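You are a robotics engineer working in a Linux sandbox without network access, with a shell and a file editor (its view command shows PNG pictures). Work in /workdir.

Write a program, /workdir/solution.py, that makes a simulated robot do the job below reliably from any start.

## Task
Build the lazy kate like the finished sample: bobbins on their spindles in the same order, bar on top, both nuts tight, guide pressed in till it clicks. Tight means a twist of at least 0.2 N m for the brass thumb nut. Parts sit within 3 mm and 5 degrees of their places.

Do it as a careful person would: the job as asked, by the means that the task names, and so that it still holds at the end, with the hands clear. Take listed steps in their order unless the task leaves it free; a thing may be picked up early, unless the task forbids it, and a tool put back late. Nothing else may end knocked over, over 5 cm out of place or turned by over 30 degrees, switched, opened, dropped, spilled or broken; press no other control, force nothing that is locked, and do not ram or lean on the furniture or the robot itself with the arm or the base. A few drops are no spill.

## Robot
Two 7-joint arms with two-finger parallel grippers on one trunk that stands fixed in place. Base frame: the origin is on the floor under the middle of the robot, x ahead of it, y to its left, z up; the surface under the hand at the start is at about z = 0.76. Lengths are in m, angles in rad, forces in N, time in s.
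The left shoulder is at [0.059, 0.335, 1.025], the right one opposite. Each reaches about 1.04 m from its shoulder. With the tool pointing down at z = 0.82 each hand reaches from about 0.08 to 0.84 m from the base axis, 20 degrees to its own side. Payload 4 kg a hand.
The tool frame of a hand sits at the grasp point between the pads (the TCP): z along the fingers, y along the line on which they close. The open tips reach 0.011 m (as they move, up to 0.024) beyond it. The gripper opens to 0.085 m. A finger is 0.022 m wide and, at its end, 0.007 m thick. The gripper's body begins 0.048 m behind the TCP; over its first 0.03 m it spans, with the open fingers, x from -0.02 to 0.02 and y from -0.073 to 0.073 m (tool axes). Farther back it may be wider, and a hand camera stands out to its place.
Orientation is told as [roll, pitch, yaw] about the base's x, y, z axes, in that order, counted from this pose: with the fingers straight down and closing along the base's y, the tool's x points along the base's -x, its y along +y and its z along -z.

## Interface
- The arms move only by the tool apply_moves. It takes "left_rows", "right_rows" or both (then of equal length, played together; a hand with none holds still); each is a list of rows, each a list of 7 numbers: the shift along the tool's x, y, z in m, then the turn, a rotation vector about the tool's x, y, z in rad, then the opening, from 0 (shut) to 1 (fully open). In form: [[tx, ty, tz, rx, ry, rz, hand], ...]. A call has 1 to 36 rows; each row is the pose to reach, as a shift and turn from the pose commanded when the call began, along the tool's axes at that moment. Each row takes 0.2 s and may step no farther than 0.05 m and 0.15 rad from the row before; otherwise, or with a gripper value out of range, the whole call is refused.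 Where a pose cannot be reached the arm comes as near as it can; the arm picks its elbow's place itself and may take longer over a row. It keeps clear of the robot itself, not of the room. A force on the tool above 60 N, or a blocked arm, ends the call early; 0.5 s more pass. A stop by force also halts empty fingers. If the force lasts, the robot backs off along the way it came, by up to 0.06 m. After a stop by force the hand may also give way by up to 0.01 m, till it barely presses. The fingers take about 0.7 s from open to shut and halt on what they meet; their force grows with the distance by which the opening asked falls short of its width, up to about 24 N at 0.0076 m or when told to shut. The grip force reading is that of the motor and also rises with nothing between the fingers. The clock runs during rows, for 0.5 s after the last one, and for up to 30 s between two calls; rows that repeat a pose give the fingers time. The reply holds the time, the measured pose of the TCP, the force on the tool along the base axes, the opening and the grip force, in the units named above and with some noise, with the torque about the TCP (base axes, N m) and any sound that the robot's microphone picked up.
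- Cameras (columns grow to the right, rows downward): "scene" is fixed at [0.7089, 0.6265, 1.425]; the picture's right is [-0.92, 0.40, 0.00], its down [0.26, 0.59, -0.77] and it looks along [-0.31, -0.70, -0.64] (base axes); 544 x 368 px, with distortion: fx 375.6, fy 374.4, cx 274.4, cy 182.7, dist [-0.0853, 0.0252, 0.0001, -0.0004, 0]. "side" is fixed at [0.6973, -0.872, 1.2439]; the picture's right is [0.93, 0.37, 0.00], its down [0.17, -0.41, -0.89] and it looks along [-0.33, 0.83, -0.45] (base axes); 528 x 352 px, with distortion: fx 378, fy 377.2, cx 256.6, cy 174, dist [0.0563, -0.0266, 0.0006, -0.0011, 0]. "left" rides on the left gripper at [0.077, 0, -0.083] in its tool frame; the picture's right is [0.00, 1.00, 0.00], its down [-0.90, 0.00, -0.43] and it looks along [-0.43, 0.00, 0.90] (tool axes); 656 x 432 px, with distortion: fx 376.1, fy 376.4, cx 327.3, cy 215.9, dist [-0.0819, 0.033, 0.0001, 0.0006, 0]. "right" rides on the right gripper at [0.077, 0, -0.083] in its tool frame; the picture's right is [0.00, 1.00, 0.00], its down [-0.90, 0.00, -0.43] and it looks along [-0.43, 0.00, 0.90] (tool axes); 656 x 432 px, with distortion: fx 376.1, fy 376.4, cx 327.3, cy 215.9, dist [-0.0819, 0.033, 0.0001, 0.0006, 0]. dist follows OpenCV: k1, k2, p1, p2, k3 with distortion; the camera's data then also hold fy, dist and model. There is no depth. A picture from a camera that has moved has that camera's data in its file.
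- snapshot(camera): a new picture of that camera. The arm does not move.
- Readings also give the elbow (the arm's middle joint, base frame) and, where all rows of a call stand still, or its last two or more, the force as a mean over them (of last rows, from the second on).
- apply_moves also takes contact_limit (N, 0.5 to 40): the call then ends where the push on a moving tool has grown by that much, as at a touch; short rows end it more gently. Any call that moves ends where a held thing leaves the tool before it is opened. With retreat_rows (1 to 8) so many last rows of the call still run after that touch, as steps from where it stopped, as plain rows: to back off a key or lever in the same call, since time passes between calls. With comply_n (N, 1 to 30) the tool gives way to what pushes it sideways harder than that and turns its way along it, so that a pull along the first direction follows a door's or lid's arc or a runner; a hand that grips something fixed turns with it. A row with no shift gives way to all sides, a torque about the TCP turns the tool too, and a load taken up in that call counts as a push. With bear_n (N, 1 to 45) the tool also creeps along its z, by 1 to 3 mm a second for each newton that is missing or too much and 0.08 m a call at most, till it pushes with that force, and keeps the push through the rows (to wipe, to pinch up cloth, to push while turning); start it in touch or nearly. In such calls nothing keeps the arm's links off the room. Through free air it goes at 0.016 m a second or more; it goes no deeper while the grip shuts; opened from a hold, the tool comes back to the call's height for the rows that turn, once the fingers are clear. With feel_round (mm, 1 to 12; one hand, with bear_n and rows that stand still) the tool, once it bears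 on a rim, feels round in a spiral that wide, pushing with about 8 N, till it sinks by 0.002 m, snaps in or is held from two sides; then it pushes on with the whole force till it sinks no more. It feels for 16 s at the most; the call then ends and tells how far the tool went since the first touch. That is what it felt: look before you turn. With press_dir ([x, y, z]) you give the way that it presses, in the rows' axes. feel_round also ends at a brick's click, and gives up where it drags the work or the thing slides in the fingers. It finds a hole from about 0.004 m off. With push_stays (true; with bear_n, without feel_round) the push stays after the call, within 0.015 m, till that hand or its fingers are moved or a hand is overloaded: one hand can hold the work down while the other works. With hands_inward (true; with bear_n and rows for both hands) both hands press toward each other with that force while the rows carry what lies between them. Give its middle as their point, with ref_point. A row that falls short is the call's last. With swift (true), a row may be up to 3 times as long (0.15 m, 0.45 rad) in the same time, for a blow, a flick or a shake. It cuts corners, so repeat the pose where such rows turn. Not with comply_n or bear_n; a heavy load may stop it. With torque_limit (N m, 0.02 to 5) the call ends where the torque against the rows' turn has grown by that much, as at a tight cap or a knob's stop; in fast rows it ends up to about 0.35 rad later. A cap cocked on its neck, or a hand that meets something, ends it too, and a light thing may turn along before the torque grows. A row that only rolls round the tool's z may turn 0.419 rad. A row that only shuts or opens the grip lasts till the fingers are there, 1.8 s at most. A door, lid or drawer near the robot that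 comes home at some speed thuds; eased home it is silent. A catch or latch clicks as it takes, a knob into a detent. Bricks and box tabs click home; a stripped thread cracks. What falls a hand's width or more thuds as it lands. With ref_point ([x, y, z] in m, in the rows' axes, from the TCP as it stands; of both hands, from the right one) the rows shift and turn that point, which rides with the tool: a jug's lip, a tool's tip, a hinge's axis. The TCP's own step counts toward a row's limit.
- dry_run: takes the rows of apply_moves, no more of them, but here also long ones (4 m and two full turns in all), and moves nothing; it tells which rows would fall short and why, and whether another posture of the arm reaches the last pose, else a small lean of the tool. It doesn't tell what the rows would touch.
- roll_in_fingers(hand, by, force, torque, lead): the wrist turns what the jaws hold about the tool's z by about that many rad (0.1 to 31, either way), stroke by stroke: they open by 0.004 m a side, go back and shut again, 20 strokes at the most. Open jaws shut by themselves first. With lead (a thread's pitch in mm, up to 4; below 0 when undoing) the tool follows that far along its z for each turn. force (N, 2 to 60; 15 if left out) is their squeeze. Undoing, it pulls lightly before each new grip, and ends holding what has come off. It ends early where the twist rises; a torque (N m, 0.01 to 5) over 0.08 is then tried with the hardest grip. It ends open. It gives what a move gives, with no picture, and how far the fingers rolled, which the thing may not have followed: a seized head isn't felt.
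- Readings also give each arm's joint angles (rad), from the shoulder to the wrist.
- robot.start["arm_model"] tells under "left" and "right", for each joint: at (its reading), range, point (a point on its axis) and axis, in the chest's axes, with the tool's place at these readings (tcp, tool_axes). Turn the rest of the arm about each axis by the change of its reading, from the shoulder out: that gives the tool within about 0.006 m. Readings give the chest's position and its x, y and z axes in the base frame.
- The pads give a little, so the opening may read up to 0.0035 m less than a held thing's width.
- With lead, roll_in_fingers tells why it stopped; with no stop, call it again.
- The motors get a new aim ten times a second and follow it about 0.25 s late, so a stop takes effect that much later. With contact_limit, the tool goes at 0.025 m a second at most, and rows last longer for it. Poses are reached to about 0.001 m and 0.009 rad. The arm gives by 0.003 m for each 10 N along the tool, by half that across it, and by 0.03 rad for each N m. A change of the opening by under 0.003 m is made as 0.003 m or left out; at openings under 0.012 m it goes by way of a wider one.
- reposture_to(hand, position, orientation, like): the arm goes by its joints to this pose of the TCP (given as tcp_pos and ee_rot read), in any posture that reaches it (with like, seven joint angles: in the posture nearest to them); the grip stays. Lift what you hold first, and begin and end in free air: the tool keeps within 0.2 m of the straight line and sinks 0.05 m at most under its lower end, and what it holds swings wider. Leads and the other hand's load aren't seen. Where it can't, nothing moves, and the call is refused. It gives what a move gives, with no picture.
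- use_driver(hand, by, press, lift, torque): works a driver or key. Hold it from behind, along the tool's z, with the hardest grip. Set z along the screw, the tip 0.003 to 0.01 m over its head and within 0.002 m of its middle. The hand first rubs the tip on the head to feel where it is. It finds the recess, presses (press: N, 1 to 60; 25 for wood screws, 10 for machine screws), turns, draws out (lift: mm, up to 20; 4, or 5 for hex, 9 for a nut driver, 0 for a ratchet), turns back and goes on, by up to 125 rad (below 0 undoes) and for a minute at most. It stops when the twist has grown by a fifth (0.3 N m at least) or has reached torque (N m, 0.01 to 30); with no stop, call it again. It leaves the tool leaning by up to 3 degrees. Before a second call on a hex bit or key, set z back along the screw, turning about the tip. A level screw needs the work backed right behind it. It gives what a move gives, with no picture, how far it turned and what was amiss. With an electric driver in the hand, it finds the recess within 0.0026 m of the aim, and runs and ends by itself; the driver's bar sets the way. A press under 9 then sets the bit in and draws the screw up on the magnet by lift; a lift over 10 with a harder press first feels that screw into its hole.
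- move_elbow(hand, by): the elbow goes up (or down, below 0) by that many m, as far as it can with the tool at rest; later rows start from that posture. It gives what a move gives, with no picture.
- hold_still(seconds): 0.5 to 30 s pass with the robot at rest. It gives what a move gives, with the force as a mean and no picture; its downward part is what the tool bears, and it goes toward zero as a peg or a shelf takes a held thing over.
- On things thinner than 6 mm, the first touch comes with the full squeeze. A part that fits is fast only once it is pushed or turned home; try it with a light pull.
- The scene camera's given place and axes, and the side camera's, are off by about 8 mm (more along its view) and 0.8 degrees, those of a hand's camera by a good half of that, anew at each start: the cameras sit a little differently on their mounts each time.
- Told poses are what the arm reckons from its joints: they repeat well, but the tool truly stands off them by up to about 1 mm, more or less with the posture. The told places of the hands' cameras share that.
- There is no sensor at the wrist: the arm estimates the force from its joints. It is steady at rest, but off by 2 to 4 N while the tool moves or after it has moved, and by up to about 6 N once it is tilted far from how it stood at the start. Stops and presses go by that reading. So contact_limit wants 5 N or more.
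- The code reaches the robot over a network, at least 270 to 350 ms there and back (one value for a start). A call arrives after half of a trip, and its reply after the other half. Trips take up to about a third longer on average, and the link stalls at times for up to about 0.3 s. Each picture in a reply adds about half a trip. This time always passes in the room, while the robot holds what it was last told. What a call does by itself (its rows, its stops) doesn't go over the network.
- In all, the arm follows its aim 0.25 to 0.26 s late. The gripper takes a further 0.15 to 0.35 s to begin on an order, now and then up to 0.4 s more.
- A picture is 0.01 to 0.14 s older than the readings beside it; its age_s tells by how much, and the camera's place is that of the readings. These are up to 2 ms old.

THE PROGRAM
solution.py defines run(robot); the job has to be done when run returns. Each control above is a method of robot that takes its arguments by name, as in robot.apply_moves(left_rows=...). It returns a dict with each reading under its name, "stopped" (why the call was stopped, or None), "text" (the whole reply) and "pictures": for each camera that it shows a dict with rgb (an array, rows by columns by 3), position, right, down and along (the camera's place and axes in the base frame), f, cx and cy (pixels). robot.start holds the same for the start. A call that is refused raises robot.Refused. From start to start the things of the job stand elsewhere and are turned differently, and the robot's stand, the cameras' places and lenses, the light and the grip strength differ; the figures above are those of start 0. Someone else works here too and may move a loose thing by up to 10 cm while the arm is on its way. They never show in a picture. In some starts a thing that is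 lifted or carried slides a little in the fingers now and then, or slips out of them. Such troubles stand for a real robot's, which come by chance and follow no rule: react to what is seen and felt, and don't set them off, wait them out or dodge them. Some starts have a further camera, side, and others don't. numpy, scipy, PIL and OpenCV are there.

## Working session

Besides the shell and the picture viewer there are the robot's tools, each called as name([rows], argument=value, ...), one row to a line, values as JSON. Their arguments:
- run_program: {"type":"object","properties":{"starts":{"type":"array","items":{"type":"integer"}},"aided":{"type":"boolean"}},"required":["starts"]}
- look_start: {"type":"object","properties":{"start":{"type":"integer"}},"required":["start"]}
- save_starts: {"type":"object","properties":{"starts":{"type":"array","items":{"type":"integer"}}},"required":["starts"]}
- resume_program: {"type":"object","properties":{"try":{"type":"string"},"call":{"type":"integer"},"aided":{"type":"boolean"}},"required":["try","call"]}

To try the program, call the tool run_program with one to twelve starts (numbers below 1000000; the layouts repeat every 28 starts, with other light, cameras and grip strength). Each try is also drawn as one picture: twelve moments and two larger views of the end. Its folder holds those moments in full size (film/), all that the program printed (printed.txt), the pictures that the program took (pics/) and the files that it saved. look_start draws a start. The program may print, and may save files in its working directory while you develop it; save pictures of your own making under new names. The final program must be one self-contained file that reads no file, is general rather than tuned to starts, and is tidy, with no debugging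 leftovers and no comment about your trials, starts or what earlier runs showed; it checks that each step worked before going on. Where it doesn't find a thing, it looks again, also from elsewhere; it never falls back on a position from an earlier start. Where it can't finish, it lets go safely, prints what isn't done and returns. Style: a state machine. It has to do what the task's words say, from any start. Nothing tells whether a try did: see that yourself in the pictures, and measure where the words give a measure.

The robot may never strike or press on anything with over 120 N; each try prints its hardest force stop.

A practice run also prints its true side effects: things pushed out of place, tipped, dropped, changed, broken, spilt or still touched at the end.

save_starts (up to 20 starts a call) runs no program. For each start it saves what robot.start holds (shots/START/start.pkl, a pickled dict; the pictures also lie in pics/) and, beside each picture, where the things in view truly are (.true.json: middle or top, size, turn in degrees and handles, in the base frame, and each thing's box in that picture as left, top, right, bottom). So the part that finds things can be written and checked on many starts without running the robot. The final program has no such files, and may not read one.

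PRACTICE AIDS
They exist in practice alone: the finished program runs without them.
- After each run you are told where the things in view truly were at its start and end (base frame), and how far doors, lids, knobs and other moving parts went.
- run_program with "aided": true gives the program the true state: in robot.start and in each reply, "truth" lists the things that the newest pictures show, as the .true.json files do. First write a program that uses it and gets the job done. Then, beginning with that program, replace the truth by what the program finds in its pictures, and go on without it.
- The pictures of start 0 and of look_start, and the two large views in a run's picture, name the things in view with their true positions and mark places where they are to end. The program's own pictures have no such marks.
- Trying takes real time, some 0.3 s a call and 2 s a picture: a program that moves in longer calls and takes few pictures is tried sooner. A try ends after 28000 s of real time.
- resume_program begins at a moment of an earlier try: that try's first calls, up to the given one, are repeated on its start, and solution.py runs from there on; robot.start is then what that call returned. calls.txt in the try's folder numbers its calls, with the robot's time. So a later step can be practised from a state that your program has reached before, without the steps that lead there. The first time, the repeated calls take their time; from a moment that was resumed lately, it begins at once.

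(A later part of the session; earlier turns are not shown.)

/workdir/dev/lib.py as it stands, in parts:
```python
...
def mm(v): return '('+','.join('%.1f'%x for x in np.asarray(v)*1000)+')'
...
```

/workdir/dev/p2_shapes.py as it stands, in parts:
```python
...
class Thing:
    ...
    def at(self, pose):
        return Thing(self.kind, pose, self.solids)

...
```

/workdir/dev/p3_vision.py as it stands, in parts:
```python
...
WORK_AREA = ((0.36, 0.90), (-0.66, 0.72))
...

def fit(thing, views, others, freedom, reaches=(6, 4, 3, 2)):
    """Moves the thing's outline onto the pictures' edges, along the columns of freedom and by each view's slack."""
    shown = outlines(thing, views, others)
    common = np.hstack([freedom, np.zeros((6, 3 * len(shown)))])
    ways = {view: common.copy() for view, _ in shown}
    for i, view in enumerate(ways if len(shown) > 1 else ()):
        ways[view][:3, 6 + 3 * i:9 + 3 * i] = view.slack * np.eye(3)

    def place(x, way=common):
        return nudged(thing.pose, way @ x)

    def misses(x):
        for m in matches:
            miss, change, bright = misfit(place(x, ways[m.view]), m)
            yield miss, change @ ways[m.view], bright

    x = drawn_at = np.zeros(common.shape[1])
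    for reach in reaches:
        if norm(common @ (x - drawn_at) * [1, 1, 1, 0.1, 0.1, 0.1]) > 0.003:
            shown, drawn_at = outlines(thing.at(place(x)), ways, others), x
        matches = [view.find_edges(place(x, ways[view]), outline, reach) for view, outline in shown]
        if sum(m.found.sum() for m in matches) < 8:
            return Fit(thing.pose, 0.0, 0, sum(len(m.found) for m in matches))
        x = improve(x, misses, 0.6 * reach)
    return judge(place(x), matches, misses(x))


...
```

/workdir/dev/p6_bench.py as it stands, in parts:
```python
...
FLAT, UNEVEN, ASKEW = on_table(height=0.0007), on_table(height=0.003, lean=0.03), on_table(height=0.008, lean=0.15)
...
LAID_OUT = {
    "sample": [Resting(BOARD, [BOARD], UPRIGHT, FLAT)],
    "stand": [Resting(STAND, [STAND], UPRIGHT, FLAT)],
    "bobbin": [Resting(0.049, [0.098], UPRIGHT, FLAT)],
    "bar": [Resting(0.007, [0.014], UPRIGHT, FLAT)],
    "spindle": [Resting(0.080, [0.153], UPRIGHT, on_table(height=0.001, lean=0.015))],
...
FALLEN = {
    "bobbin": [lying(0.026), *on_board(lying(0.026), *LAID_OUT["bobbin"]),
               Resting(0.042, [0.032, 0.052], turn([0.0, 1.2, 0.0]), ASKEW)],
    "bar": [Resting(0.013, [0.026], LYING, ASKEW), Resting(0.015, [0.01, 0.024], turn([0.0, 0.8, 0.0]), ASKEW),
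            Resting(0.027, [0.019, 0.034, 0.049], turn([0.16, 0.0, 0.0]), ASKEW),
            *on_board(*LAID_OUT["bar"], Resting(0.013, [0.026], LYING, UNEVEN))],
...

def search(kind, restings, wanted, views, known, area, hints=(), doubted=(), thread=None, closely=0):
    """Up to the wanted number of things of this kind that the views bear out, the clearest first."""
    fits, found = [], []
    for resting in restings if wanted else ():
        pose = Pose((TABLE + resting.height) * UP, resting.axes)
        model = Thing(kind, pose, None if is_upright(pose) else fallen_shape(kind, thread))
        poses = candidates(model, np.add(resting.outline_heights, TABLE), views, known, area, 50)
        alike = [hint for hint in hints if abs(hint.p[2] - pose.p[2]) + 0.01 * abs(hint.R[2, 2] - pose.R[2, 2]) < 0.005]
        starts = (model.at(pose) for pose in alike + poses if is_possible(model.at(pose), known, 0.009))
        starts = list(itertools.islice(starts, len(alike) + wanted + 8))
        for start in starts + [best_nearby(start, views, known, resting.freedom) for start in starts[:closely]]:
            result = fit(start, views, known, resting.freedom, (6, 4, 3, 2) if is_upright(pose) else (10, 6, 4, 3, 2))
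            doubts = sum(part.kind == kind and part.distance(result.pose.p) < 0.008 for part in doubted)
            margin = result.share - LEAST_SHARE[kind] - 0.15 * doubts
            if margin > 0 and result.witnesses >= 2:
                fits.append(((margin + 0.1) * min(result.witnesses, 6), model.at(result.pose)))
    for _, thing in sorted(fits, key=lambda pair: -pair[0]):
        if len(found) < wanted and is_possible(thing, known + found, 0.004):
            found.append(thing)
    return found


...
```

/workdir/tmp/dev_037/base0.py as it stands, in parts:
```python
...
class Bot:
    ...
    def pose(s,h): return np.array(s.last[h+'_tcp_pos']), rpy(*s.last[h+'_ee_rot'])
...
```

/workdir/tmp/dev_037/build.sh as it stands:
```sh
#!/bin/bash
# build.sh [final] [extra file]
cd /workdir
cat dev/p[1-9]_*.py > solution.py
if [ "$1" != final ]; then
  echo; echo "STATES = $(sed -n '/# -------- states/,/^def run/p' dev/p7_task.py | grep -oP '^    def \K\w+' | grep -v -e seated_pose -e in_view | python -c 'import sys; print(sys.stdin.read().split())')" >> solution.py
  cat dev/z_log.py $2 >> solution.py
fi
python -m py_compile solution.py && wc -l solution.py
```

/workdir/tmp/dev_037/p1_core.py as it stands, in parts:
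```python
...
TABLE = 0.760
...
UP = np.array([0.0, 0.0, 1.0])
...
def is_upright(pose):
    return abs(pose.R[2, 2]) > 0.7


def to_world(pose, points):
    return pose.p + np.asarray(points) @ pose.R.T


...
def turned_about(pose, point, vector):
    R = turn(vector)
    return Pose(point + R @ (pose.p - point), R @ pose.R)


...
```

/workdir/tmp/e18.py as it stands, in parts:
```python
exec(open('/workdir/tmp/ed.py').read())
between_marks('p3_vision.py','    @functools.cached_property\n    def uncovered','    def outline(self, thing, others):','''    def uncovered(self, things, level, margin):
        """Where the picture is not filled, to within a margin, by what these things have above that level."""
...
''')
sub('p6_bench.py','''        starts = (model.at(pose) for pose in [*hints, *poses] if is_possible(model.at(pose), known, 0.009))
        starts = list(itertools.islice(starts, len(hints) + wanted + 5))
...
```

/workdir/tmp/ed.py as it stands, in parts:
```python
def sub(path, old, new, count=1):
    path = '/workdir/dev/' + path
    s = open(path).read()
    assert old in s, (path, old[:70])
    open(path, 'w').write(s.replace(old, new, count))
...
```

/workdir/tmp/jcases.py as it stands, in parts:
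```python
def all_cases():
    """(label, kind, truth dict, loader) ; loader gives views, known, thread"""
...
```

View /workdir/tmp/m.png

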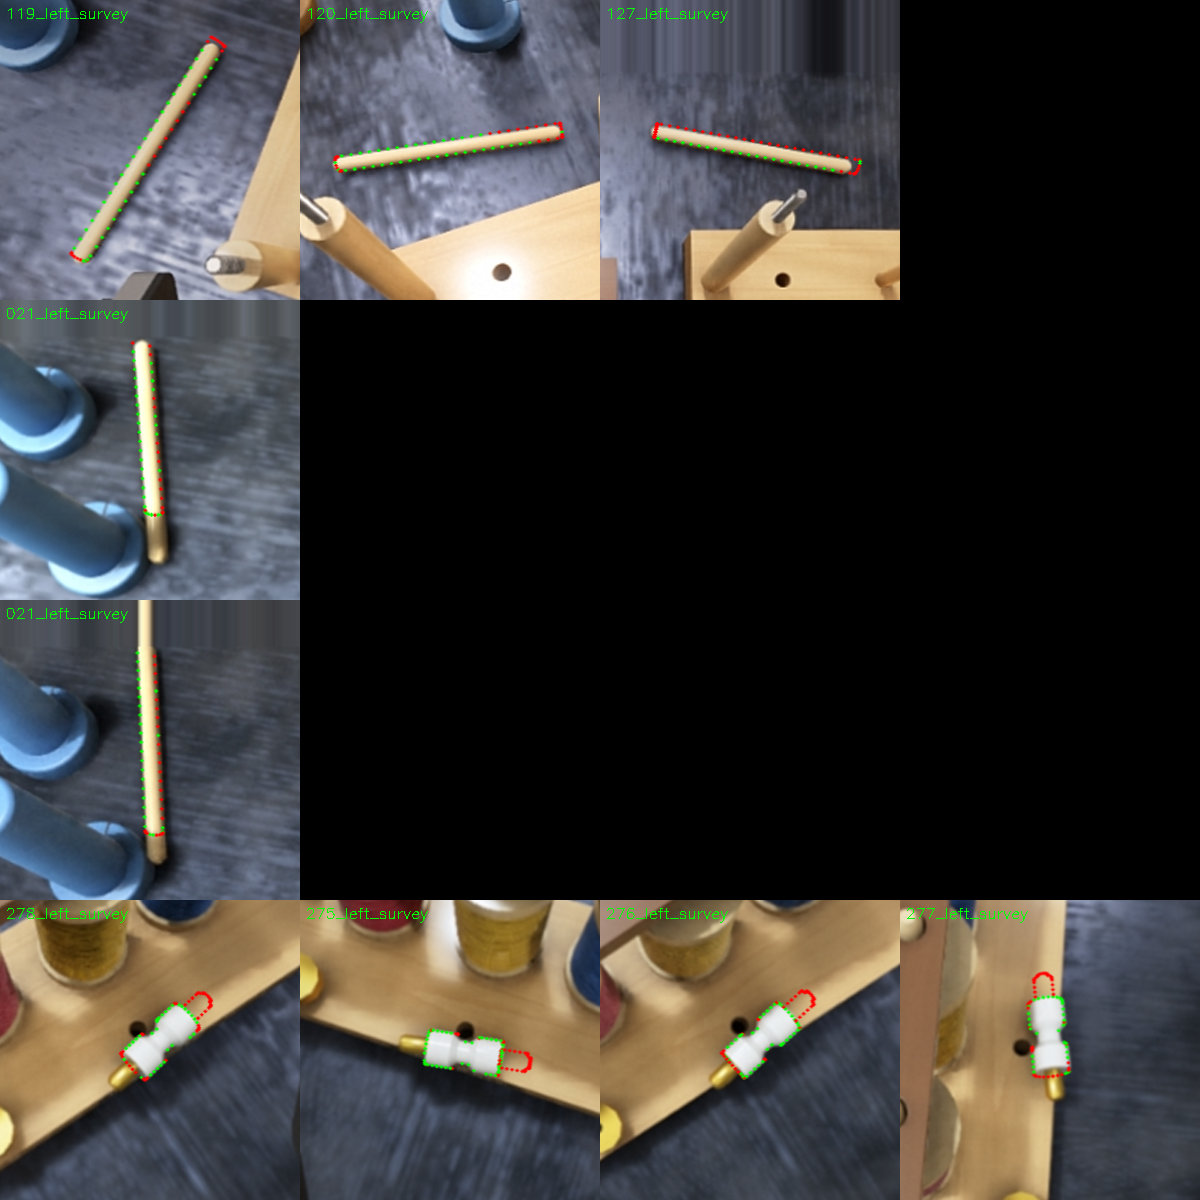

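```bash
cd /workdir; cat > tmp/i8.py <<'E'
exec(open('/workdir/dev/lib.py').read()); exec(open('/workdir/tmp/jcases.py').read())
for label,k,t,load in [c for c in all_cases() if c[1]=='guide' and 60<c[2]['tilt']<130][int(sys.argv[1])::2]:
    views,known,thread=load(); c=np.array(t['centre']); area=(known[0].pose.p[0]+np.array([-0.245,0.2]),WORK_AREA[1])
    f=search(k,LAID_OUT[k],1,views,known,area) or search(k,LAID_OUT[k]+FALLEN[k],1,views,known,area,(),(),thread,3)
    if not f: print(label,'none'); continue
    g=f[0]; a=fit(g,views,known,UNEVEN,(3,2)); r=fit(g.at(turned_about(g.pose,to_world(g.pose,0.008*UP),np.pi*UP)),views,known,UNEVEN,(6,4,3,2))
    print(label,'%.3f'%(c[2]-TABLE),'found %.2f/%d'%(a.share,a.witnesses),mm(a.pose.p-c),'reversed %.2f/%d'%(r.share,r.witnesses),mm(r.pose.p-c),flush=True)
E
export OMP_NUM_THREADS=1; for i in 0 1; do python tmp/i8.py $i & done; wait
```

```text
200/2 0.010 found 0.61/8 (2.3,-0.1,-1.6) reversed 0.47/4 (16.9,-1.7,-0.8)
198/19 0.010 found 0.60/9 (0.1,0.9,-0.7) reversed 0.42/2 (2.5,-14.8,1.4)
200/25 0.009 found 0.67/4 (0.9,-0.3,-1.2) reversed 0.43/1 (17.1,-1.9,0.3)
204/7 0.010 found 0.67/7 (-0.7,-0.1,-0.6) reversed 0.44/3 (-15.8,6.3,0.6)
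221/20 0.010 found 0.73/7 (-0.3,0.8,-0.5) reversed 0.51/4 (-9.7,-11.7,-0.6)
204/3 0.009 found 0.52/2 (193.0,310.6,16.0) reversed 0.23/0 (187.6,297.6,17.7)
223/18 0.039 found 0.74/10 (-0.7,-0.2,-1.6) reversed 0.50/8 (-5.4,15.2,1.6)
314/17 0.010 found 0.74/10 (-0.8,1.2,-1.5) reversed 0.51/8 (1.7,-14.2,-1.4)
319/13 0.022 found 0.84/8 (-0.0,0.0,-4.9) reversed 0.22/0 (-14.7,-2.3,-8.3)
322/23 0.010 found 0.66/9 (1.5,0.4,-1.2) reversed 0.46/3 (0.3,16.0,-1.0)
322/25 0.009 found 0.70/10 (1.2,0.0,0.6) reversed 0.58/7 (0.7,15.6,-0.1)
325/9 0.010 found 0.74/9 (-0.6,1.2,-1.4) reversed 0.53/8 (8.2,-12.0,-1.1)
216/23 0.039 found 0.78/10 (-0.3,-0.3,-1.7) reversed 0.53/9 (11.9,9.6,-0.3)
223/1 0.009 found 0.59/11 (0.3,0.1,2.1) reversed 0.43/3 (-15.1,-2.1,2.2)
311/7 0.010 found 0.79/7 (1.3,-0.2,0.4) reversed 0.55/5 (1.3,-15.8,0.5)
318/18 0.010 found 0.68/10 (0.2,0.1,-1.0) reversed 0.51/9 (-8.2,-13.3,-0.5)
321/18 0.010 found 0.71/10 (-0.2,0.7,-3.2) reversed 0.59/10 (13.1,-8.4,-2.9)
322/24 0.010 found 0.72/10 (0.7,0.7,-0.3) reversed 0.55/8 (-0.3,16.4,-1.3)
322/27 0.010 found 0.70/7 (1.4,0.1,-1.8) reversed 0.55/6 (0.2,15.6,-1.0)
329/18 0.039 found 0.52/10 (2.6,-15.5,-1.2) reversed 0.82/10 (0.2,-0.2,-2.8)
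327/15 0.010 found 0.77/10 (-0.1,0.1,-0.4) reversed 0.50/8 (4.9,-15.1,-0.2)
```

```bash
cd /workdir; cat > tmp/e19.py <<'E'
exec(open('/workdir/tmp/ed.py').read())
sub('p6_bench.py','''def search(kind,''','''def fit_at_rest(thing, views, others, freedom):
    """The fit from this start; a guide that lies is tried end for end too, as its body looks alike both ways."""
    result = fit(thing, views, others, freedom, (6, 4, 3, 2) if is_upright(thing.pose) else (10, 6, 4, 3, 2))
    if thing.kind != "guide" or is_upright(thing.pose) or result.share < 0.4:
        return result
    turned = thing.at(turned_about(result.pose, to_world(result.pose, 0.008 * UP), np.pi * UP))
    return max(result, fit(turned, views, others, freedom, (6, 4, 3, 2)), key=lambda option: option.share)


def search(kind,''')
sub('p6_bench.py','''fit(start, views, known, resting.freedom, (6, 4, 3, 2) if is_upright(pose) else (10, 6, 4, 3, 2))
            doubts''','''fit_at_rest(start, views, known, resting.freedom)
            doubts''')
sub('p3_vision.py','def fit(thing, views, others, freedom, reaches=(6, 4, 3, 2)):','def fit(thing, views, others, freedom, reaches):')
E
python tmp/e19.py; sed -i 's/^SEED, SHARE, SKIP_NUTS = .*/SEED, SHARE, SKIP_NUTS = 2, 0.5, True/' tmp/chaos.py; awk 'length>120' dev/p*.py; dev/build.sh dev tmp/chaos.py; python tmp/h4.py 0 329/18
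```

```text
2137 solution.py
329/18 gui t90 z0.039: stage 2 ok (0.2,-0.2,-3.1) 91 77s
```

run_program(starts=[392,395,397,400,402,404,407,409,412,415,417,418], aided=true)

```text
start 392: the program ran to its end; ended at 3324 s after 1551 calls; force stops 0; side effects: none; picture: runs/038_start392/film.png
truly, at the start (base frame, m): wooden spindle middle [0.628, 0.303, 0.84], turned -73.0 degrees; red bobbin middle [0.496, 0.077, 0.809], turned 10.0 degrees; wooden spindle middle [0.642, 0.255, 0.84], turned -73.0 degrees; yellow bobbin middle [0.484, 0.208, 0.809], turned -56.0 degrees; wooden spindle middle [0.657, 0.207, 0.84], turned -73.0 degrees; blue bobbin middle [0.468, 0.305, 0.809], turned -171.0 degrees; top bar middle [0.484, -0.348, 0.767], turned -90.0 degrees; brass thumb nut middle [0.513, -0.178, 0.768], turned -10.0 degrees; brass thumb nut middle [0.462, -0.038, 0.768], turned -155.0 degrees; white thread guide middle [0.564, 0.222, 0.788], turned -47.0 degrees; spindle stand middle [0.65, 0.231, 0.776], turned -73.0 degrees; lazy kate base middle [0.613, -0.06, 0.842], turned -90.0 degrees; finished sample kate middle [0.633, -0.365, 0.854], turned -90.0 degrees
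truly, at the end (base frame, m): wooden spindle middle [0.644, -0.034, 0.794], turned -152.0 degrees; red bobbin middle [0.199, 0.083, 0.069], turned 106.0 degrees; wooden spindle middle [0.635, -0.128, 0.843], turned -124.0 degrees; yellow bobbin middle [0.632, -0.062, 0.846], turned -47.0 degrees; wooden spindle middle [0.632, -0.062, 0.843], turned -169.0 degrees; blue bobbin middle [0.635, -0.128, 0.838], turned -77.0 degrees; top bar middle [0.632, -0.059, 0.923], turned -92.0 degrees; brass thumb nut middle [0.513, -0.178, 0.768], turned -10.0 degrees; brass thumb nut middle [0.462, -0.038, 0.768], turned -155.0 degrees; white thread guide middle [0.552, 0.103, 0.769], turned -159.0 degrees; finished sample kate middle [0.633, -0.365, 0.854], turned -90.0 degrees; ball winder crank middle [0.76, -0.47, 0.823], turned to 0.0 degrees (shut 0.0, open 360.0); spindle stand middle [0.649, 0.232, 0.776], turned -73.0 degrees
truly, parts that move: ball winder crank turns from 0 (shut) to 360 (open) degrees: 0 at the start, 0 to 0 on the way, 0 at the end; ball winder chuck turns from 0 (shut) to 360 (open) degrees: 0 at the start, 0 to 0 on the way, 0 at the end; ball winder guide arm turns from 0 (shut) to 75 (open) degrees: 0 at the start, 0 to 0 on the way, 0 at the end
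right spindle: chaos drop
middle spindle: chaos drop
left spindle: the fingers did not close on the spindle
left spindle: the fingers did not close on the spindle
left spindle: the part was not found
left spindle: the part was not found
left spindle: the part was not found
left spindle: the part was not found
right bobbin: chaos drop
middle bobbin: the part does not sit in its place
middle bobbin: the part was not found
middle bobbin: the part was not found
middle bobbin: the part was not found
middle bobbin: the part was not found
middle bobbin: the part was not found
top bar: chaos drop
top bar: the part is not where it was
top bar: the part does not sit in its place
top bar: the part was not found
top bar: the part was not found
top bar: the part was not found
top bar: the part was not found
thread guide: chaos drop
thread guide: the base is not where it was
thread guide: the base was not found
thread guide: the base was not found
thread guide: the base is not where it was
thread guide: the base was not found
thread guide: the base was not found
The lazy kate is built
..........

start 395: the program ran to its end; ended at 2022 s after 968 calls; force stops 0; side effects: kate red on the floor; picture: runs/038_start395/film.png
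truly, at the start (base frame, m): wooden spindle middle [0.657, 0.324, 0.84], turned -93.0 degrees; red bobbin middle [0.572, 0.184, 0.809], turned -4.0 degrees; wooden spindle middle [0.654, 0.274, 0.84], turned -93.0 degrees; yellow bobbin middle [0.609, 0.443, 0.809], turned 130.0 degrees; wooden spindle middle [0.651, 0.224, 0.84], turned -93.0 degrees; blue bobbin middle [0.564, 0.281, 0.809], turned -42.0 degrees; top bar middle [0.574, -0.301, 0.767], turned -81.0 degrees; brass thumb nut middle [0.604, -0.044, 0.768], turned 14.0 degrees; brass thumb nut middle [0.6, -0.108, 0.768], turned 43.0 degrees; white thread guide middle [0.721, 0.399, 0.788], turned 124.0 degrees; lazy kate base middle [0.713, -0.01, 0.842], turned -90.0 degrees; finished sample kate middle [0.733, -0.315, 0.854], turned -90.0 degrees
truly, at the end (base frame, m): wooden spindle middle [0.735, 0.058, 0.843], turned -118.0 degrees; red bobbin middle [0.502, 0.039, 0.026], turned -99.0 degrees; wooden spindle middle [0.735, -0.01, 0.843], turned -147.0 degrees; yellow bobbin middle [0.736, -0.01, 0.838], turned 53.0 degrees; wooden spindle middle [0.735, -0.078, 0.843], turned -150.0 degrees; blue bobbin middle [0.736, -0.078, 0.838], turned -103.0 degrees; top bar middle [0.735, -0.011, 0.904], turned -90.0 degrees; brass thumb nut middle [0.735, 0.105, 0.925], turned 28.0 degrees; brass thumb nut middle [0.735, -0.125, 0.925], turned 48.0 degrees; white thread guide middle [0.677, -0.01, 0.801], turned 125.0 degrees; finished sample kate middle [0.733, -0.315, 0.854], turned -90.0 degrees; spindle stand middle [0.657, 0.245, 0.776], turned -96.0 degrees
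truly, parts that move: ball winder crank turns from 0 (shut) to 360 (open) degrees: 0 at the start, 0 to 0 on the way, 0 at the end; ball winder chuck turns from 0 (shut) to 360 (open) degrees: 0 at the start, 0 to 0 on the way, 0 at the end; ball winder guide arm turns from 0 (shut) to 75 (open) degrees: 0 at the start, 0 to 0 on the way, 0 at the end
left spindle: chaos drop
left spindle: the part is not where it was
right bobbin: chaos drop
middle bobbin: chaos drop
left bobbin: chaos drop
left bobbin: the part was not found
left bobbin: the part was not found
left bobbin: the part was not found
left bobbin: the part was not found
left bobbin: the part was not found
left bobbin: the part was not found
left nut: chaos drop
The lazy kate is built
..........

start 397: the program ran to its end; ended at 1085 s after 493 calls; force stops 0; side effects: none; picture: runs/038_start397/film.png
truly, at the start (base frame, m): wooden spindle middle [0.645, 0.368, 0.84], turned -69.0 degrees; red bobbin middle [0.539, 0.188, 0.809], turned 43.0 degrees; wooden spindle middle [0.662, 0.321, 0.84], turned -69.0 degrees; yellow bobbin middle [0.53, 0.361, 0.809], turned 62.0 degrees; wooden spindle middle [0.68, 0.274, 0.84], turned -69.0 degrees; blue bobbin middle [0.629, 0.449, 0.809], turned -146.0 degrees; top bar middle [0.566, -0.224, 0.767], turned -90.0 degrees; brass thumb nut middle [0.558, 0.015, 0.768], turned -63.0 degrees; brass thumb nut middle [0.502, -0.005, 0.768], turned -72.0 degrees; white thread guide middle [0.494, 0.452, 0.788], turned 172.0 degrees; spindle stand middle [0.671, 0.297, 0.776], turned -69.0 degrees; finished sample kate middle [0.684, -0.265, 0.854], turned -90.0 degrees; lazy kate base middle [0.664, 0.04, 0.842], turned -90.0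 degrees
truly, at the end (base frame, m): wooden spindle middle [0.685, -0.028, 0.843], turned -79.0 degrees; red bobbin middle [0.685, 0.108, 0.838], turned 70.0 degrees; wooden spindle middle [0.685, 0.04, 0.843], turned -72.0 degrees; yellow bobbin middle [0.686, 0.04, 0.838], turned 32.0 degrees; wooden spindle middle [0.685, 0.108, 0.843], turned -45.0 degrees; blue bobbin middle [0.685, -0.029, 0.838], turned 158.0 degrees; top bar middle [0.686, 0.04, 0.904], turned -90.0 degrees; brass thumb nut middle [0.685, -0.075, 0.925], turned -40.0 degrees; brass thumb nut middle [0.685, 0.155, 0.925], turned -70.0 degrees; white thread guide middle [0.627, 0.04, 0.801], turned -173.0 degrees; finished sample kate middle [0.684, -0.265, 0.854], turned -90.0 degrees; spindle stand middle [0.67, 0.297, 0.776], turned -69.0 degrees
truly, parts that move: ball winder crank turns from 0 (shut) to 360 (open) degrees: 0 at the start, 0 to 0 on the way, 0 at the end; ball winder chuck turns from 0 (shut) to 360 (open) degrees: 0 at the start, 0 to 0 on the way, 0 at the end; ball winder guide arm turns from 0 (shut) to 75 (open) degrees: 0 at the start, 0 to 0 on the way, 0 at the end
right bobbin: chaos drop
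The lazy kate is built
..........

start 400: the program ran to its end; ended at 3159 s after 1398 calls; force stops 0; side effects: none; picture: runs/038_start400/film.png
truly, at the start (base frame, m): wooden spindle middle [0.755, 0.228, 0.84], turned -108.0 degrees; red bobbin middle [0.573, 0.076, 0.809], turned 116.0 degrees; wooden spindle middle [0.74, 0.181, 0.84], turned -108.0 degrees; yellow bobbin middle [0.683, 0.314, 0.809], turned -164.0 degrees; wooden spindle middle [0.725, 0.133, 0.84], turned -108.0 degrees; blue bobbin middle [0.589, 0.236, 0.809], turned -72.0 degrees; top bar middle [0.559, -0.397, 0.767], turned 82.0 degrees; brass thumb nut middle [0.624, -0.382, 0.768], turned -148.0 degrees; brass thumb nut middle [0.623, -0.472, 0.768], turned -88.0 degrees; white thread guide middle [0.687, 0.117, 0.804], turned 131.0 degrees; finished sample kate middle [0.733, -0.415, 0.854], turned -90.0 degrees; lazy kate base middle [0.713, -0.11, 0.842], turned -90.0 degrees
truly, at the end (base frame, m): wooden spindle middle [0.735, -0.178, 0.843], turned -102.0 degrees; red bobbin middle [0.53, -0.004, 0.786], turned -172.0 degrees; wooden spindle middle [0.735, -0.11, 0.843], turned -123.0 degrees; yellow bobbin middle [0.735, -0.11, 0.838], turned 27.0 degrees; wooden spindle middle [0.855, -0.193, 0.765], turned 3.0 degrees; blue bobbin middle [0.735, -0.179, 0.838], turned 137.0 degrees; top bar middle [0.735, -0.11, 0.904], turned 90.0 degrees; brass thumb nut middle [0.705, -0.263, 0.768], turned 146.0 degrees; brass thumb nut middle [0.735, -0.225, 0.925], turned -89.0 degrees; white thread guide middle [0.677, -0.11, 0.801], turned -81.0 degrees; finished sample kate middle [0.733, -0.415, 0.854], turned -90.0 degrees
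truly, parts that move: ball winder crank turns from 0 (shut) to 360 (open) degrees: 0 at the start, 0 to 0 on the way, 0 at the end; ball winder chuck turns from 0 (shut) to 360 (open) degrees: 0 at the start, 0 to 0 on the way, 0 at the end; ball winder guide arm turns from 0 (shut) to 75 (open) degrees: 0 at the start, 0 to 0 on the way, 0 at the end
right spindle: chaos drop
right bobbin: chaos drop
middle bobbin: chaos drop
right nut: chaos drop
left nut: the part is not where it was
left nut: the part is not where it was
left nut: the part is not where it was
left nut: the part was not found
left nut: the part is not where it was
left nut: the part was not found
thread guide: the fingers met something on the way down
thread guide: the fingers met something on the way down
thread guide: the fingers met something on the way down
thread guide: the fingers met something on the way down
thread guide: the fingers met something on the way down
The lazy kate is built
..........

start 402: the program ran to its end; ended at 1632 s after 791 calls; force stops 0; side effects: none; picture: runs/038_start402/film.png
truly, at the start (base frame, m): wooden spindle middle [0.666, 0.359, 0.84], turned -67.0 degrees; red bobbin middle [0.554, 0.181, 0.809], turned -176.0 degrees; wooden spindle middle [0.686, 0.313, 0.84], turned -67.0 degrees; yellow bobbin middle [0.63, 0.445, 0.809], turned -10.0 degrees; wooden spindle middle [0.706, 0.267, 0.84], turned -67.0 degrees; blue bobbin middle [0.565, 0.298, 0.809], turned 3.0 degrees; top bar middle [0.501, -0.174, 0.767], turned -86.0 degrees; brass thumb nut middle [0.575, -0.142, 0.768], turned -41.0 degrees; brass thumb nut middle [0.578, -0.305, 0.768], turned 153.0 degrees; white thread guide middle [0.493, 0.432,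 0.788], turned -51.0 degrees; lazy kate base middle [0.664, 0.04, 0.842], turned -90.0 degrees; spindle stand middle [0.696, 0.29, 0.776], turned -67.0 degrees; finished sample kate middle [0.683, -0.265, 0.854], turned -90.0 degrees
truly, at the end (base frame, m): wooden spindle middle [0.685, -0.028, 0.843], turned -76.0 degrees; red bobbin middle [0.684, 0.109, 0.838], turned -174.0 degrees; wooden spindle middle [0.685, 0.04, 0.843], turned -57.0 degrees; yellow bobbin middle [0.684, 0.04, 0.838], turned -19.0 degrees; wooden spindle middle [0.685, 0.108, 0.843], turned -46.0 degrees; blue bobbin middle [0.685, -0.028, 0.838], turned -46.0 degrees; top bar middle [0.579, 0.011, 0.767], turned -84.0 degrees; brass thumb nut middle [0.575, -0.142, 0.768], turned -41.0 degrees; brass thumb nut middle [0.578, -0.305, 0.768], turned 153.0 degrees; white thread guide middle [0.627, 0.04, 0.801], turned -84.0 degrees; finished sample kate middle [0.683, -0.265, 0.854], turned -90.0 degrees; spindle stand middle [0.696, 0.294, 0.776], turned -67.0 degrees
truly, parts that move: ball winder crank turns from 0 (shut) to 360 (open) degrees: 0 at the start, 0 to 0 on the way, 0 at the end; ball winder chuck turns from 0 (shut) to 360 (open) degrees: 0 at the start, 0 to 0 on the way, 0 at the end; ball winder guide arm turns from 0 (shut) to 75 (open) degrees: 0 at the start, 0 to 0 on the way, 0 at the end
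middle bobbin: chaos drop
top bar: chaos drop
top bar: the part was not found
top bar: the part was not found
top bar: the part was not found
top bar: the part was not found
top bar: the part was not found
top bar: the part was not found
thread guide: the part cannot be seated as it is held
The lazy kate is built
..........

start 404: the program ran to its end; ended at 1547 s after 687 calls; force stops 0; side effects: none; picture: runs/038_start404/film.png
truly, at the start (base frame, m): wooden spindle middle [0.689, 0.336, 0.84], turned -88.0 degrees; red bobbin middle [0.583, 0.157, 0.809], turned -7.0 degrees; wooden spindle middle [0.691, 0.286, 0.84], turned -88.0 degrees; yellow bobbin middle [0.605, 0.399, 0.809], turned -66.0 degrees; wooden spindle middle [0.693, 0.236, 0.84], turned -88.0 degrees; blue bobbin middle [0.718, 0.439, 0.809], turned -26.0 degrees; top bar middle [0.586, -0.338, 0.767], turned 84.0 degrees; brass thumb nut middle [0.556, 0.042, 0.768], turned -121.0 degrees; brass thumb nut middle [0.601, -0.13, 0.768], turned 23.0 degrees; white thread guide middle [0.526, 0.301, 0.788], turned 7.0 degrees; lazy kate base middle [0.714, -0.01, 0.842], turned -90.0 degrees; finished sample kate middle [0.734, -0.315, 0.854], turned -90.0 degrees
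truly, at the end (base frame, m): wooden spindle middle [0.736, 0.058, 0.843], turned -103.0 degrees; red bobbin middle [0.737, 0.057, 0.838], turned 10.0 degrees; wooden spindle middle [0.737, -0.078, 0.843], turned -89.0 degrees; yellow bobbin middle [0.736, -0.011, 0.838], turned 3.0 degrees; wooden spindle middle [0.736, -0.01, 0.843], turned -85.0 degrees; blue bobbin middle [0.738, -0.077, 0.838], turned 158.0 degrees; top bar middle [0.737, -0.01, 0.904], turned 90.0 degrees; brass thumb nut middle [0.737, -0.125, 0.925], turned -112.0 degrees; brass thumb nut middle [0.735, 0.105, 0.925], turned 53.0 degrees; white thread guide middle [0.678, -0.011, 0.801], turned -36.0 degrees; finished sample kate middle [0.734, -0.315, 0.854], turned -90.0 degrees
truly, parts that move: ball winder crank turns from 0 (shut) to 360 (open) degrees: 0 at the start, 0 to 0 on the way, 0 at the end; ball winder chuck turns from 0 (shut) to 360 (open) degrees: 0 at the start, 0 to 0 on the way, 0 at the end; ball winder guide arm turns from 0 (shut) to 75 (open) degrees: 0 at the start, 0 to 0 on the way, 0 at the end
right spindle: chaos drop
right bobbin: chaos drop
middle bobbin: the part is not where it was
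left bobbin: chaos drop
right nut: chaos drop
The lazy kate is built
..........

start 407: the program ran to its end; ended at 4568 s after 2113 calls; force stops 0; side effects: none; picture: runs/038_start407/film.png
truly, at the start (base frame, m): wooden spindle middle [0.74, 0.33, 0.84], turned -87.0 degrees; red bobbin middle [0.564, 0.46, 0.809], turned -112.0 degrees; wooden spindle middle [0.742, 0.28, 0.84], turned -87.0 degrees; yellow bobbin middle [0.587, 0.146, 0.809], turned 67.0 degrees; wooden spindle middle [0.745, 0.23, 0.84], turned -87.0 degrees; blue bobbin middle [0.659, 0.258, 0.809], turned -8.0 degrees; top bar middle [0.566, -0.306, 0.767], turned -83.0 degrees; brass thumb nut middle [0.571, 0.073, 0.768], turned 128.0 degrees; brass thumb nut middle [0.61, -0.084, 0.768], turned 103.0 degrees; white thread guide middle [0.633, 0.421, 0.788], turned -157.0 degrees; finished sample kate middle [0.733, -0.315, 0.854], turned -90.0 degrees; lazy kate base middle [0.713, -0.01, 0.842], turned -90.0 degrees; spindle stand middle [0.744, 0.255, 0.776], turned -87.0 degrees
truly, at the end (base frame, m): wooden spindle middle [0.711, -0.14, 0.794], turned 5.0 degrees; red bobbin middle [0.552, 0.457, 0.809], turned -115.0 degrees; wooden spindle middle [0.722, -0.113, 0.843], turned -69.0 degrees; yellow bobbin middle [0.73, -0.031, 0.843], turned -41.0 degrees; wooden spindle middle [0.68, 0.03, 0.794], turned 24.0 degrees; blue bobbin middle [0.723, -0.113, 0.847], turned -14.0 degrees; top bar middle [0.708, -0.045, 0.917], turned -79.0 degrees; brass thumb nut middle [0.571, 0.073, 0.768], turned 128.0 degrees; brass thumb nut middle [0.59, -0.309, 0.768], turned 73.0 degrees; white thread guide middle [0.61, 0.118, 0.788], turned -160.0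 degrees; finished sample kate middle [0.733, -0.315, 0.854], turned -90.0 degrees
truly, parts that move: ball winder crank turns from 0 (shut) to 360 (open) degrees: 0 at the start, 0 to 0 on the way, 0 at the end; ball winder chuck turns from 0 (shut) to 360 (open) degrees: 0 at the start, 0 to 0 on the way, 0 at the end; ball winder guide arm turns from 0 (shut) to 75 (open) degrees: 0 at the start, 0 to 0 on the way, 0 at the end
right spindle: chaos drop
left spindle: the part cannot be reached
left spindle: the part cannot be reached
left spindle: the fingers met something on the way down
left spindle: the part cannot be reached
right bobbin: chaos drop
right bobbin: the part does not sit in its place
right bobbin: the part is not where it was
right bobbin: the part was not found
right bobbin: the part was not found
right bobbin: the part was not found
right bobbin: the part was not found
middle bobbin: chaos drop
middle bobbin: the part does not sit in its place
middle bobbin: the part does not sit in its place
middle bobbin: the part does not sit in its place
middle bobbin: the part does not sit in its place
middle bobbin: the part was not found
middle bobbin: the part was not found
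top bar: chaos drop
top bar: the part does not go on
top bar: the part does not go on
top bar: the base was not found
top bar: the part does not sit in its place
top bar: the base was not found
thread guide: the fingers met something on the way down
thread guide: the fingers met something on the way down
thread guide: chaos drop
thread guide: the base is not where it was
thread guide: the base is not where it was
thread guide: the base is not where it was
thread guide: the base is not where it was
The lazy kate is built
..........

start 409: the program ran to its end; ended at 1755 s after 792 calls; force stops 0; side effects: kate red on the floor; picture: runs/038_start409/film.png
truly, at the start (base frame, m): wooden spindle middle [0.746, 0.257, 0.84], turned -113.0 degrees; red bobbin middle [0.586, 0.096, 0.809], turned 3.0 degrees; wooden spindle middle [0.727, 0.211, 0.84], turned -113.0 degrees; yellow bobbin middle [0.617, 0.34, 0.809], turned -113.0 degrees; wooden spindle middle [0.707, 0.165, 0.84], turned -113.0 degrees; blue bobbin middle [0.595, 0.177, 0.809], turned -120.0 degrees; top bar middle [0.533, -0.207, 0.767], turned -90.0 degrees; brass thumb nut middle [0.615, -0.026, 0.768], turned -148.0 degrees; brass thumb nut middle [0.581, -0.454, 0.768], turned -164.0 degrees; white thread guide middle [0.528, 0.22, 0.788], turned 42.0 degrees
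truly, at the end (base frame, m): wooden spindle middle [0.735, -0.06, 0.843], turned -121.0 degrees; red bobbin middle [0.316, -0.229, 0.026], turned -71.0 degrees; wooden spindle middle [0.888, 0.003, 0.765], turned 24.0 degrees; yellow bobbin middle [0.736, -0.06, 0.838], turned 157.0 degrees; wooden spindle middle [0.735, -0.128, 0.843], turned 172.0 degrees; blue bobbin middle [0.736, -0.128, 0.838], turned -121.0 degrees; top bar middle [0.735, -0.06, 0.904], turned -90.0 degrees; brass thumb nut middle [0.735, 0.055, 0.925], turned -164.0 degrees; brass thumb nut middle [0.735, -0.175, 0.925], turned -162.0 degrees; white thread guide middle [0.677, -0.06, 0.801], turned 13.0 degrees; finished sample kate middle [0.733, -0.365, 0.854], turned -90.0 degrees
truly, parts that move: ball winder crank turns from 0 (shut) to 360 (open) degrees: 0 at the start, 0 to 0 on the way, 0 at the end; ball winder chuck turns from 0 (shut) to 360 (open) degrees: 0 at the start, 0 to 0 on the way, 0 at the end; ball winder guide arm turns from 0 (shut) to 75 (open) degrees: 0 at the start, 0 to 0 on the way, 0 at the end
middle spindle: chaos drop
left spindle: the fingers did not close on the spindle
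left spindle: the part is not where it was
left spindle: the fingers did not close on the spindle
left spindle: the part was not found
left spindle: the part was not found
left spindle: the part was not found
right nut: chaos drop
left nut: chaos drop
The lazy kate is built
..........

start 412: the program ran to its end; ended at 3547 s after 1602 calls; force stops 0; side effects: none; picture: runs/038_start412/film.png
truly, at the start (base frame, m): wooden spindle middle [0.666, 0.31, 0.84], turned -82.0 degrees; red bobbin middle [0.542, 0.125, 0.809], turned 42.0 degrees; wooden spindle middle [0.673, 0.261, 0.84], turned -82.0 degrees; yellow bobbin middle [0.563, 0.34, 0.809], turned 2.0 degrees; wooden spindle middle [0.679, 0.211, 0.84], turned -82.0 degrees; blue bobbin middle [0.531, 0.238, 0.809], turned 36.0 degrees; top bar middle [0.503, -0.21, 0.767], turned -88.0 degrees; brass thumb nut middle [0.497, 0.026, 0.768], turned 155.0 degrees; brass thumb nut middle [0.552, -0.099, 0.768], turned -82.0 degrees; white thread guide middle [0.503, 0.408, 0.788], turned 148.0 degrees; spindle stand middle [0.676, 0.236, 0.776], turned -82.0 degrees; finished sample kate middle [0.683, -0.315, 0.854], turned -90.0 degrees; lazy kate base middle [0.663, -0.01, 0.842], turned -90.0 degrees
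truly, at the end (base frame, m): wooden spindle middle [0.716, -0.153, 0.794], turned -157.0 degrees; red bobbin middle [0.512, 0.232, 0.809], turned 58.0 degrees; wooden spindle middle [0.685, -0.01, 0.843], turned 137.0 degrees; yellow bobbin middle [0.684, -0.01, 0.838], turned -75.0 degrees; wooden spindle middle [0.682, -0.076, 0.843], turned -147.0 degrees; blue bobbin middle [0.682, -0.076, 0.847], turned -29.0 degrees; top bar middle [0.524, -0.112, 0.773], turned -73.0 degrees; brass thumb nut middle [0.553, 0.216, 0.768], turned -175.0 degrees; brass thumb nut middle [0.54, -0.335, 0.768], turned -115.0 degrees; white thread guide middle [0.627, -0.01, 0.801], turned 37.0 degrees; finished sample kate middle [0.683, -0.315, 0.854], turned -90.0 degrees
truly, parts that move: ball winder crank turns from 0 (shut) to 360 (open) degrees: 0 at the start, 0 to 0 on the way, 0 at the end; ball winder chuck turns from 0 (shut) to 360 (open) degrees: 0 at the start, 0 to 0 on the way, 0 at the end; ball winder guide arm turns from 0 (shut) to 75 (open) degrees: 0 at the start, 0 to 0 on the way, 0 at the end
right spindle: chaos drop
right spindle: the spindle slipped out of the fingers
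middle spindle: the part is not in the fingers as it was taken
middle spindle: the spindle slipped out of the fingers
left spindle: the part cannot be reached
left spindle: the fingers met something on the way down
left spindle: the part cannot be reached
left spindle: the part cannot be reached
left spindle: the part cannot be reached
left spindle: the part cannot be reached
right bobbin: chaos drop
right bobbin: the part does not sit in its place
right bobbin: the part is not where it was
right bobbin: the part was not found
right bobbin: the part was not found
right bobbin: the part was not found
right bobbin: the part was not found
middle bobbin: chaos drop
top bar: chaos drop
top bar: the part is not where it was
top bar: the part was not found
The lazy kate is built
..........

start 415: the program ran to its end; ended at 1491 s after 708 calls; force stops 0; side effects: none; picture: runs/038_start415/film.png
truly, at the start (base frame, m): wooden spindle middle [0.695, 0.317, 0.84], turned -87.0 degrees; red bobbin middle [0.508, 0.431, 0.809], turned 55.0 degrees; wooden spindle middle [0.698, 0.267, 0.84], turned -87.0 degrees; yellow bobbin middle [0.654, 0.415, 0.809], turned -40.0 degrees; wooden spindle middle [0.701, 0.217, 0.84], turned -87.0 degrees; blue bobbin middle [0.562, 0.218, 0.809], turned -152.0 degrees; top bar middle [0.515, -0.282, 0.767], turned -94.0 degrees; brass thumb nut middle [0.53, 0.101, 0.768], turned 16.0 degrees; brass thumb nut middle [0.544, 0.008, 0.768], turned -2.0 degrees; white thread guide middle [0.638, 0.147, 0.788], turned -149.0 degrees; lazy kate base middle [0.663, -0.01, 0.842], turned -90.0 degrees
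truly, at the end (base frame, m): wooden spindle middle [0.685, -0.078, 0.843], turned -85.0 degrees; red bobbin middle [0.685, 0.058, 0.838], turned 50.0 degrees; wooden spindle middle [0.685, -0.01, 0.843], turned -90.0 degrees; yellow bobbin middle [0.686, -0.011, 0.838], turned -112.0 degrees; wooden spindle middle [0.685, 0.058, 0.843], turned -162.0 degrees; blue bobbin middle [0.684, -0.079, 0.838], turned 106.0 degrees; top bar middle [0.685, -0.011, 0.904], turned -90.0 degrees; brass thumb nut middle [0.685, 0.105, 0.925], turned 18.0 degrees; brass thumb nut middle [0.685, -0.125, 0.925], turned -3.0 degrees; white thread guide middle [0.627, -0.01, 0.801], turned -172.0 degrees; finished sample kate middle [0.683, -0.315, 0.854], turned -90.0 degrees
truly, parts that move: ball winder crank turns from 0 (shut) to 360 (open) degrees: 0 at the start, 0 to 0 on the way, 0 at the end; ball winder chuck turns from 0 (shut) to 360 (open) degrees: 0 at the start, 0 to 0 on the way, 0 at the end; ball winder guide arm turns from 0 (shut) to 75 (open) degrees: 0 at the start, 0 to 0 on the way, 0 at the end
left spindle: chaos drop
left bobbin: chaos drop
right nut: chaos drop
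thread guide: there is no clear way for the left hand
The lazy kate is built
..........

start 417: the program ran to its end; ended at 2491 s after 1166 calls; force stops 0; side effects: none; picture: runs/038_start417/film.png
truly, at the start (base frame, m): wooden spindle middle [0.714, 0.334, 0.84], turned -103.0 degrees; red bobbin middle [0.491, 0.276, 0.809], turned -15.0 degrees; wooden spindle middle [0.703, 0.286, 0.84], turned -103.0 degrees; yellow bobbin middle [0.538, 0.371, 0.809], turned -19.0 degrees; wooden spindle middle [0.692, 0.237, 0.84], turned -103.0 degrees; blue bobbin middle [0.574, 0.17, 0.809], turned 88.0 degrees; top bar middle [0.508, -0.275, 0.767], turned -89.0 degrees; brass thumb nut middle [0.532, -0.072, 0.768], turned -125.0 degrees; brass thumb nut middle [0.571, -0.168, 0.768], turned 76.0 degrees; white thread guide middle [0.618, 0.342, 0.788], turned 11.0 degrees; finished sample kate middle [0.683, -0.315, 0.854], turned -90.0 degrees; lazy kate base middle [0.663, -0.01, 0.842], turned -90.0 degrees; ball winder crank middle [0.81, -0.42, 0.823], turned to 0.0 degrees (shut 0.0, open 360.0)
truly, at the end (base frame, m): wooden spindle middle [0.685, -0.01, 0.843], turned -103.0 degrees; red bobbin middle [0.491, 0.276, 0.809], turned -15.0 degrees; wooden spindle middle [0.67, 0.141, 0.765], turned 72.0 degrees; yellow bobbin middle [0.686, -0.01, 0.838], turned -32.0 degrees; wooden spindle middle [0.685, -0.078, 0.843], turned 152.0 degrees; blue bobbin middle [0.684, -0.079, 0.838], turned 39.0 degrees; top bar middle [0.684, -0.01, 0.904], turned -90.0 degrees; brass thumb nut middle [0.685, -0.125, 0.925], turned -124.0 degrees; brass thumb nut middle [0.685, 0.105, 0.925], turned 80.0 degrees; white thread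 guide middle [0.649, -0.035, 0.799], turned 40.0 degrees; finished sample kate middle [0.683, -0.315, 0.854], turned -90.0 degrees
truly, parts that move: ball winder crank turns from 0 (shut) to 360 (open) degrees: 0 at the start, 0 to 0 on the way, 0 at the end; ball winder chuck turns from 0 (shut) to 360 (open) degrees: 0 at the start, 0 to 0 on the way, 0 at the end; ball winder guide arm turns from 0 (shut) to 75 (open) degrees: 0 at the start, 0 to 0 on the way, 0 at the end
middle spindle: chaos drop
left spindle: the fingers did not close on the spindle
left spindle: the fingers did not close on the spindle
left spindle: the part is not where it was
left spindle: the part is not where it was
left spindle: the part was not found
left spindle: the part was not found
middle bobbin: chaos drop
top bar: chaos drop
left nut: chaos drop
thread guide: chaos drop
thread guide: the part is not where it was
thread guide: the part is not where it was
thread guide: the part was not found
thread guide: the part is not where it was
thread guide: the fingers met something on the way down
thread guide: the part was not found
The lazy kate is built
..........

start 418: the program ran to its end; ended at 1376 s after 642 calls; force stops 0; side effects: none; picture: runs/038_start418/film.png
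truly, at the start (base frame, m): wooden spindle middle [0.69, 0.38, 0.84], turned -75.0 degrees; red bobbin middle [0.603, 0.159, 0.809], turned 103.0 degrees; wooden spindle middle [0.703, 0.331, 0.84], turned -75.0 degrees; yellow bobbin middle [0.583, 0.445, 0.809], turned -75.0 degrees; wooden spindle middle [0.716, 0.283, 0.84], turned -75.0 degrees; blue bobbin middle [0.569, 0.337, 0.809], turned 157.0 degrees; top bar middle [0.58, -0.055, 0.767], turned 85.0 degrees; brass thumb nut middle [0.596, -0.318, 0.768], turned 15.0 degrees; brass thumb nut middle [0.547, -0.269, 0.768], turned 167.0 degrees; white thread guide middle [0.62, 0.22, 0.788], turned -147.0 degrees; spindle stand middle [0.709, 0.307, 0.776], turned -75.0 degrees; lazy kate base middle [0.714, 0.04, 0.842], turned -90.0 degrees; finished sample kate middle [0.733, -0.265, 0.854], turned -90.0 degrees
truly, at the end (base frame, m): wooden spindle middle [0.735, -0.028, 0.843], turned -78.0 degrees; red bobbin middle [0.736, 0.109, 0.838], turned 89.0 degrees; wooden spindle middle [0.735, 0.04, 0.843], turned -79.0 degrees; yellow bobbin middle [0.735, 0.041, 0.838], turned -138.0 degrees; wooden spindle middle [0.735, 0.108, 0.843], turned 39.0 degrees; blue bobbin middle [0.736, -0.027, 0.838], turned -59.0 degrees; top bar middle [0.735, 0.039, 0.904], turned 90.0 degrees; brass thumb nut middle [0.735, -0.075, 0.925], turned 16.0 degrees; brass thumb nut middle [0.735, 0.155, 0.925], turned 172.0 degrees; white thread guide middle [0.677, 0.04, 0.801], turned -165.0 degrees; spindle stand middle [0.709, 0.307, 0.776], turned -74.0 degrees
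truly, parts that move: ball winder crank turns from 0 (shut) to 360 (open) degrees: 0 at the start, 0 to 0 on the way, 0 at the end; ball winder chuck turns from 0 (shut) to 360 (open) degrees: 0 at the start, 0 to 0 on the way, 0 at the end; ball winder guide arm turns from 0 (shut) to 75 (open) degrees: 0 at the start, 0 to 0 on the way, 0 at the end
right spindle: chaos drop
left spindle: chaos drop
right bobbin: chaos drop
top bar: chaos drop
right nut: the fingers did not close on the nut
The lazy kate is built
..........
```

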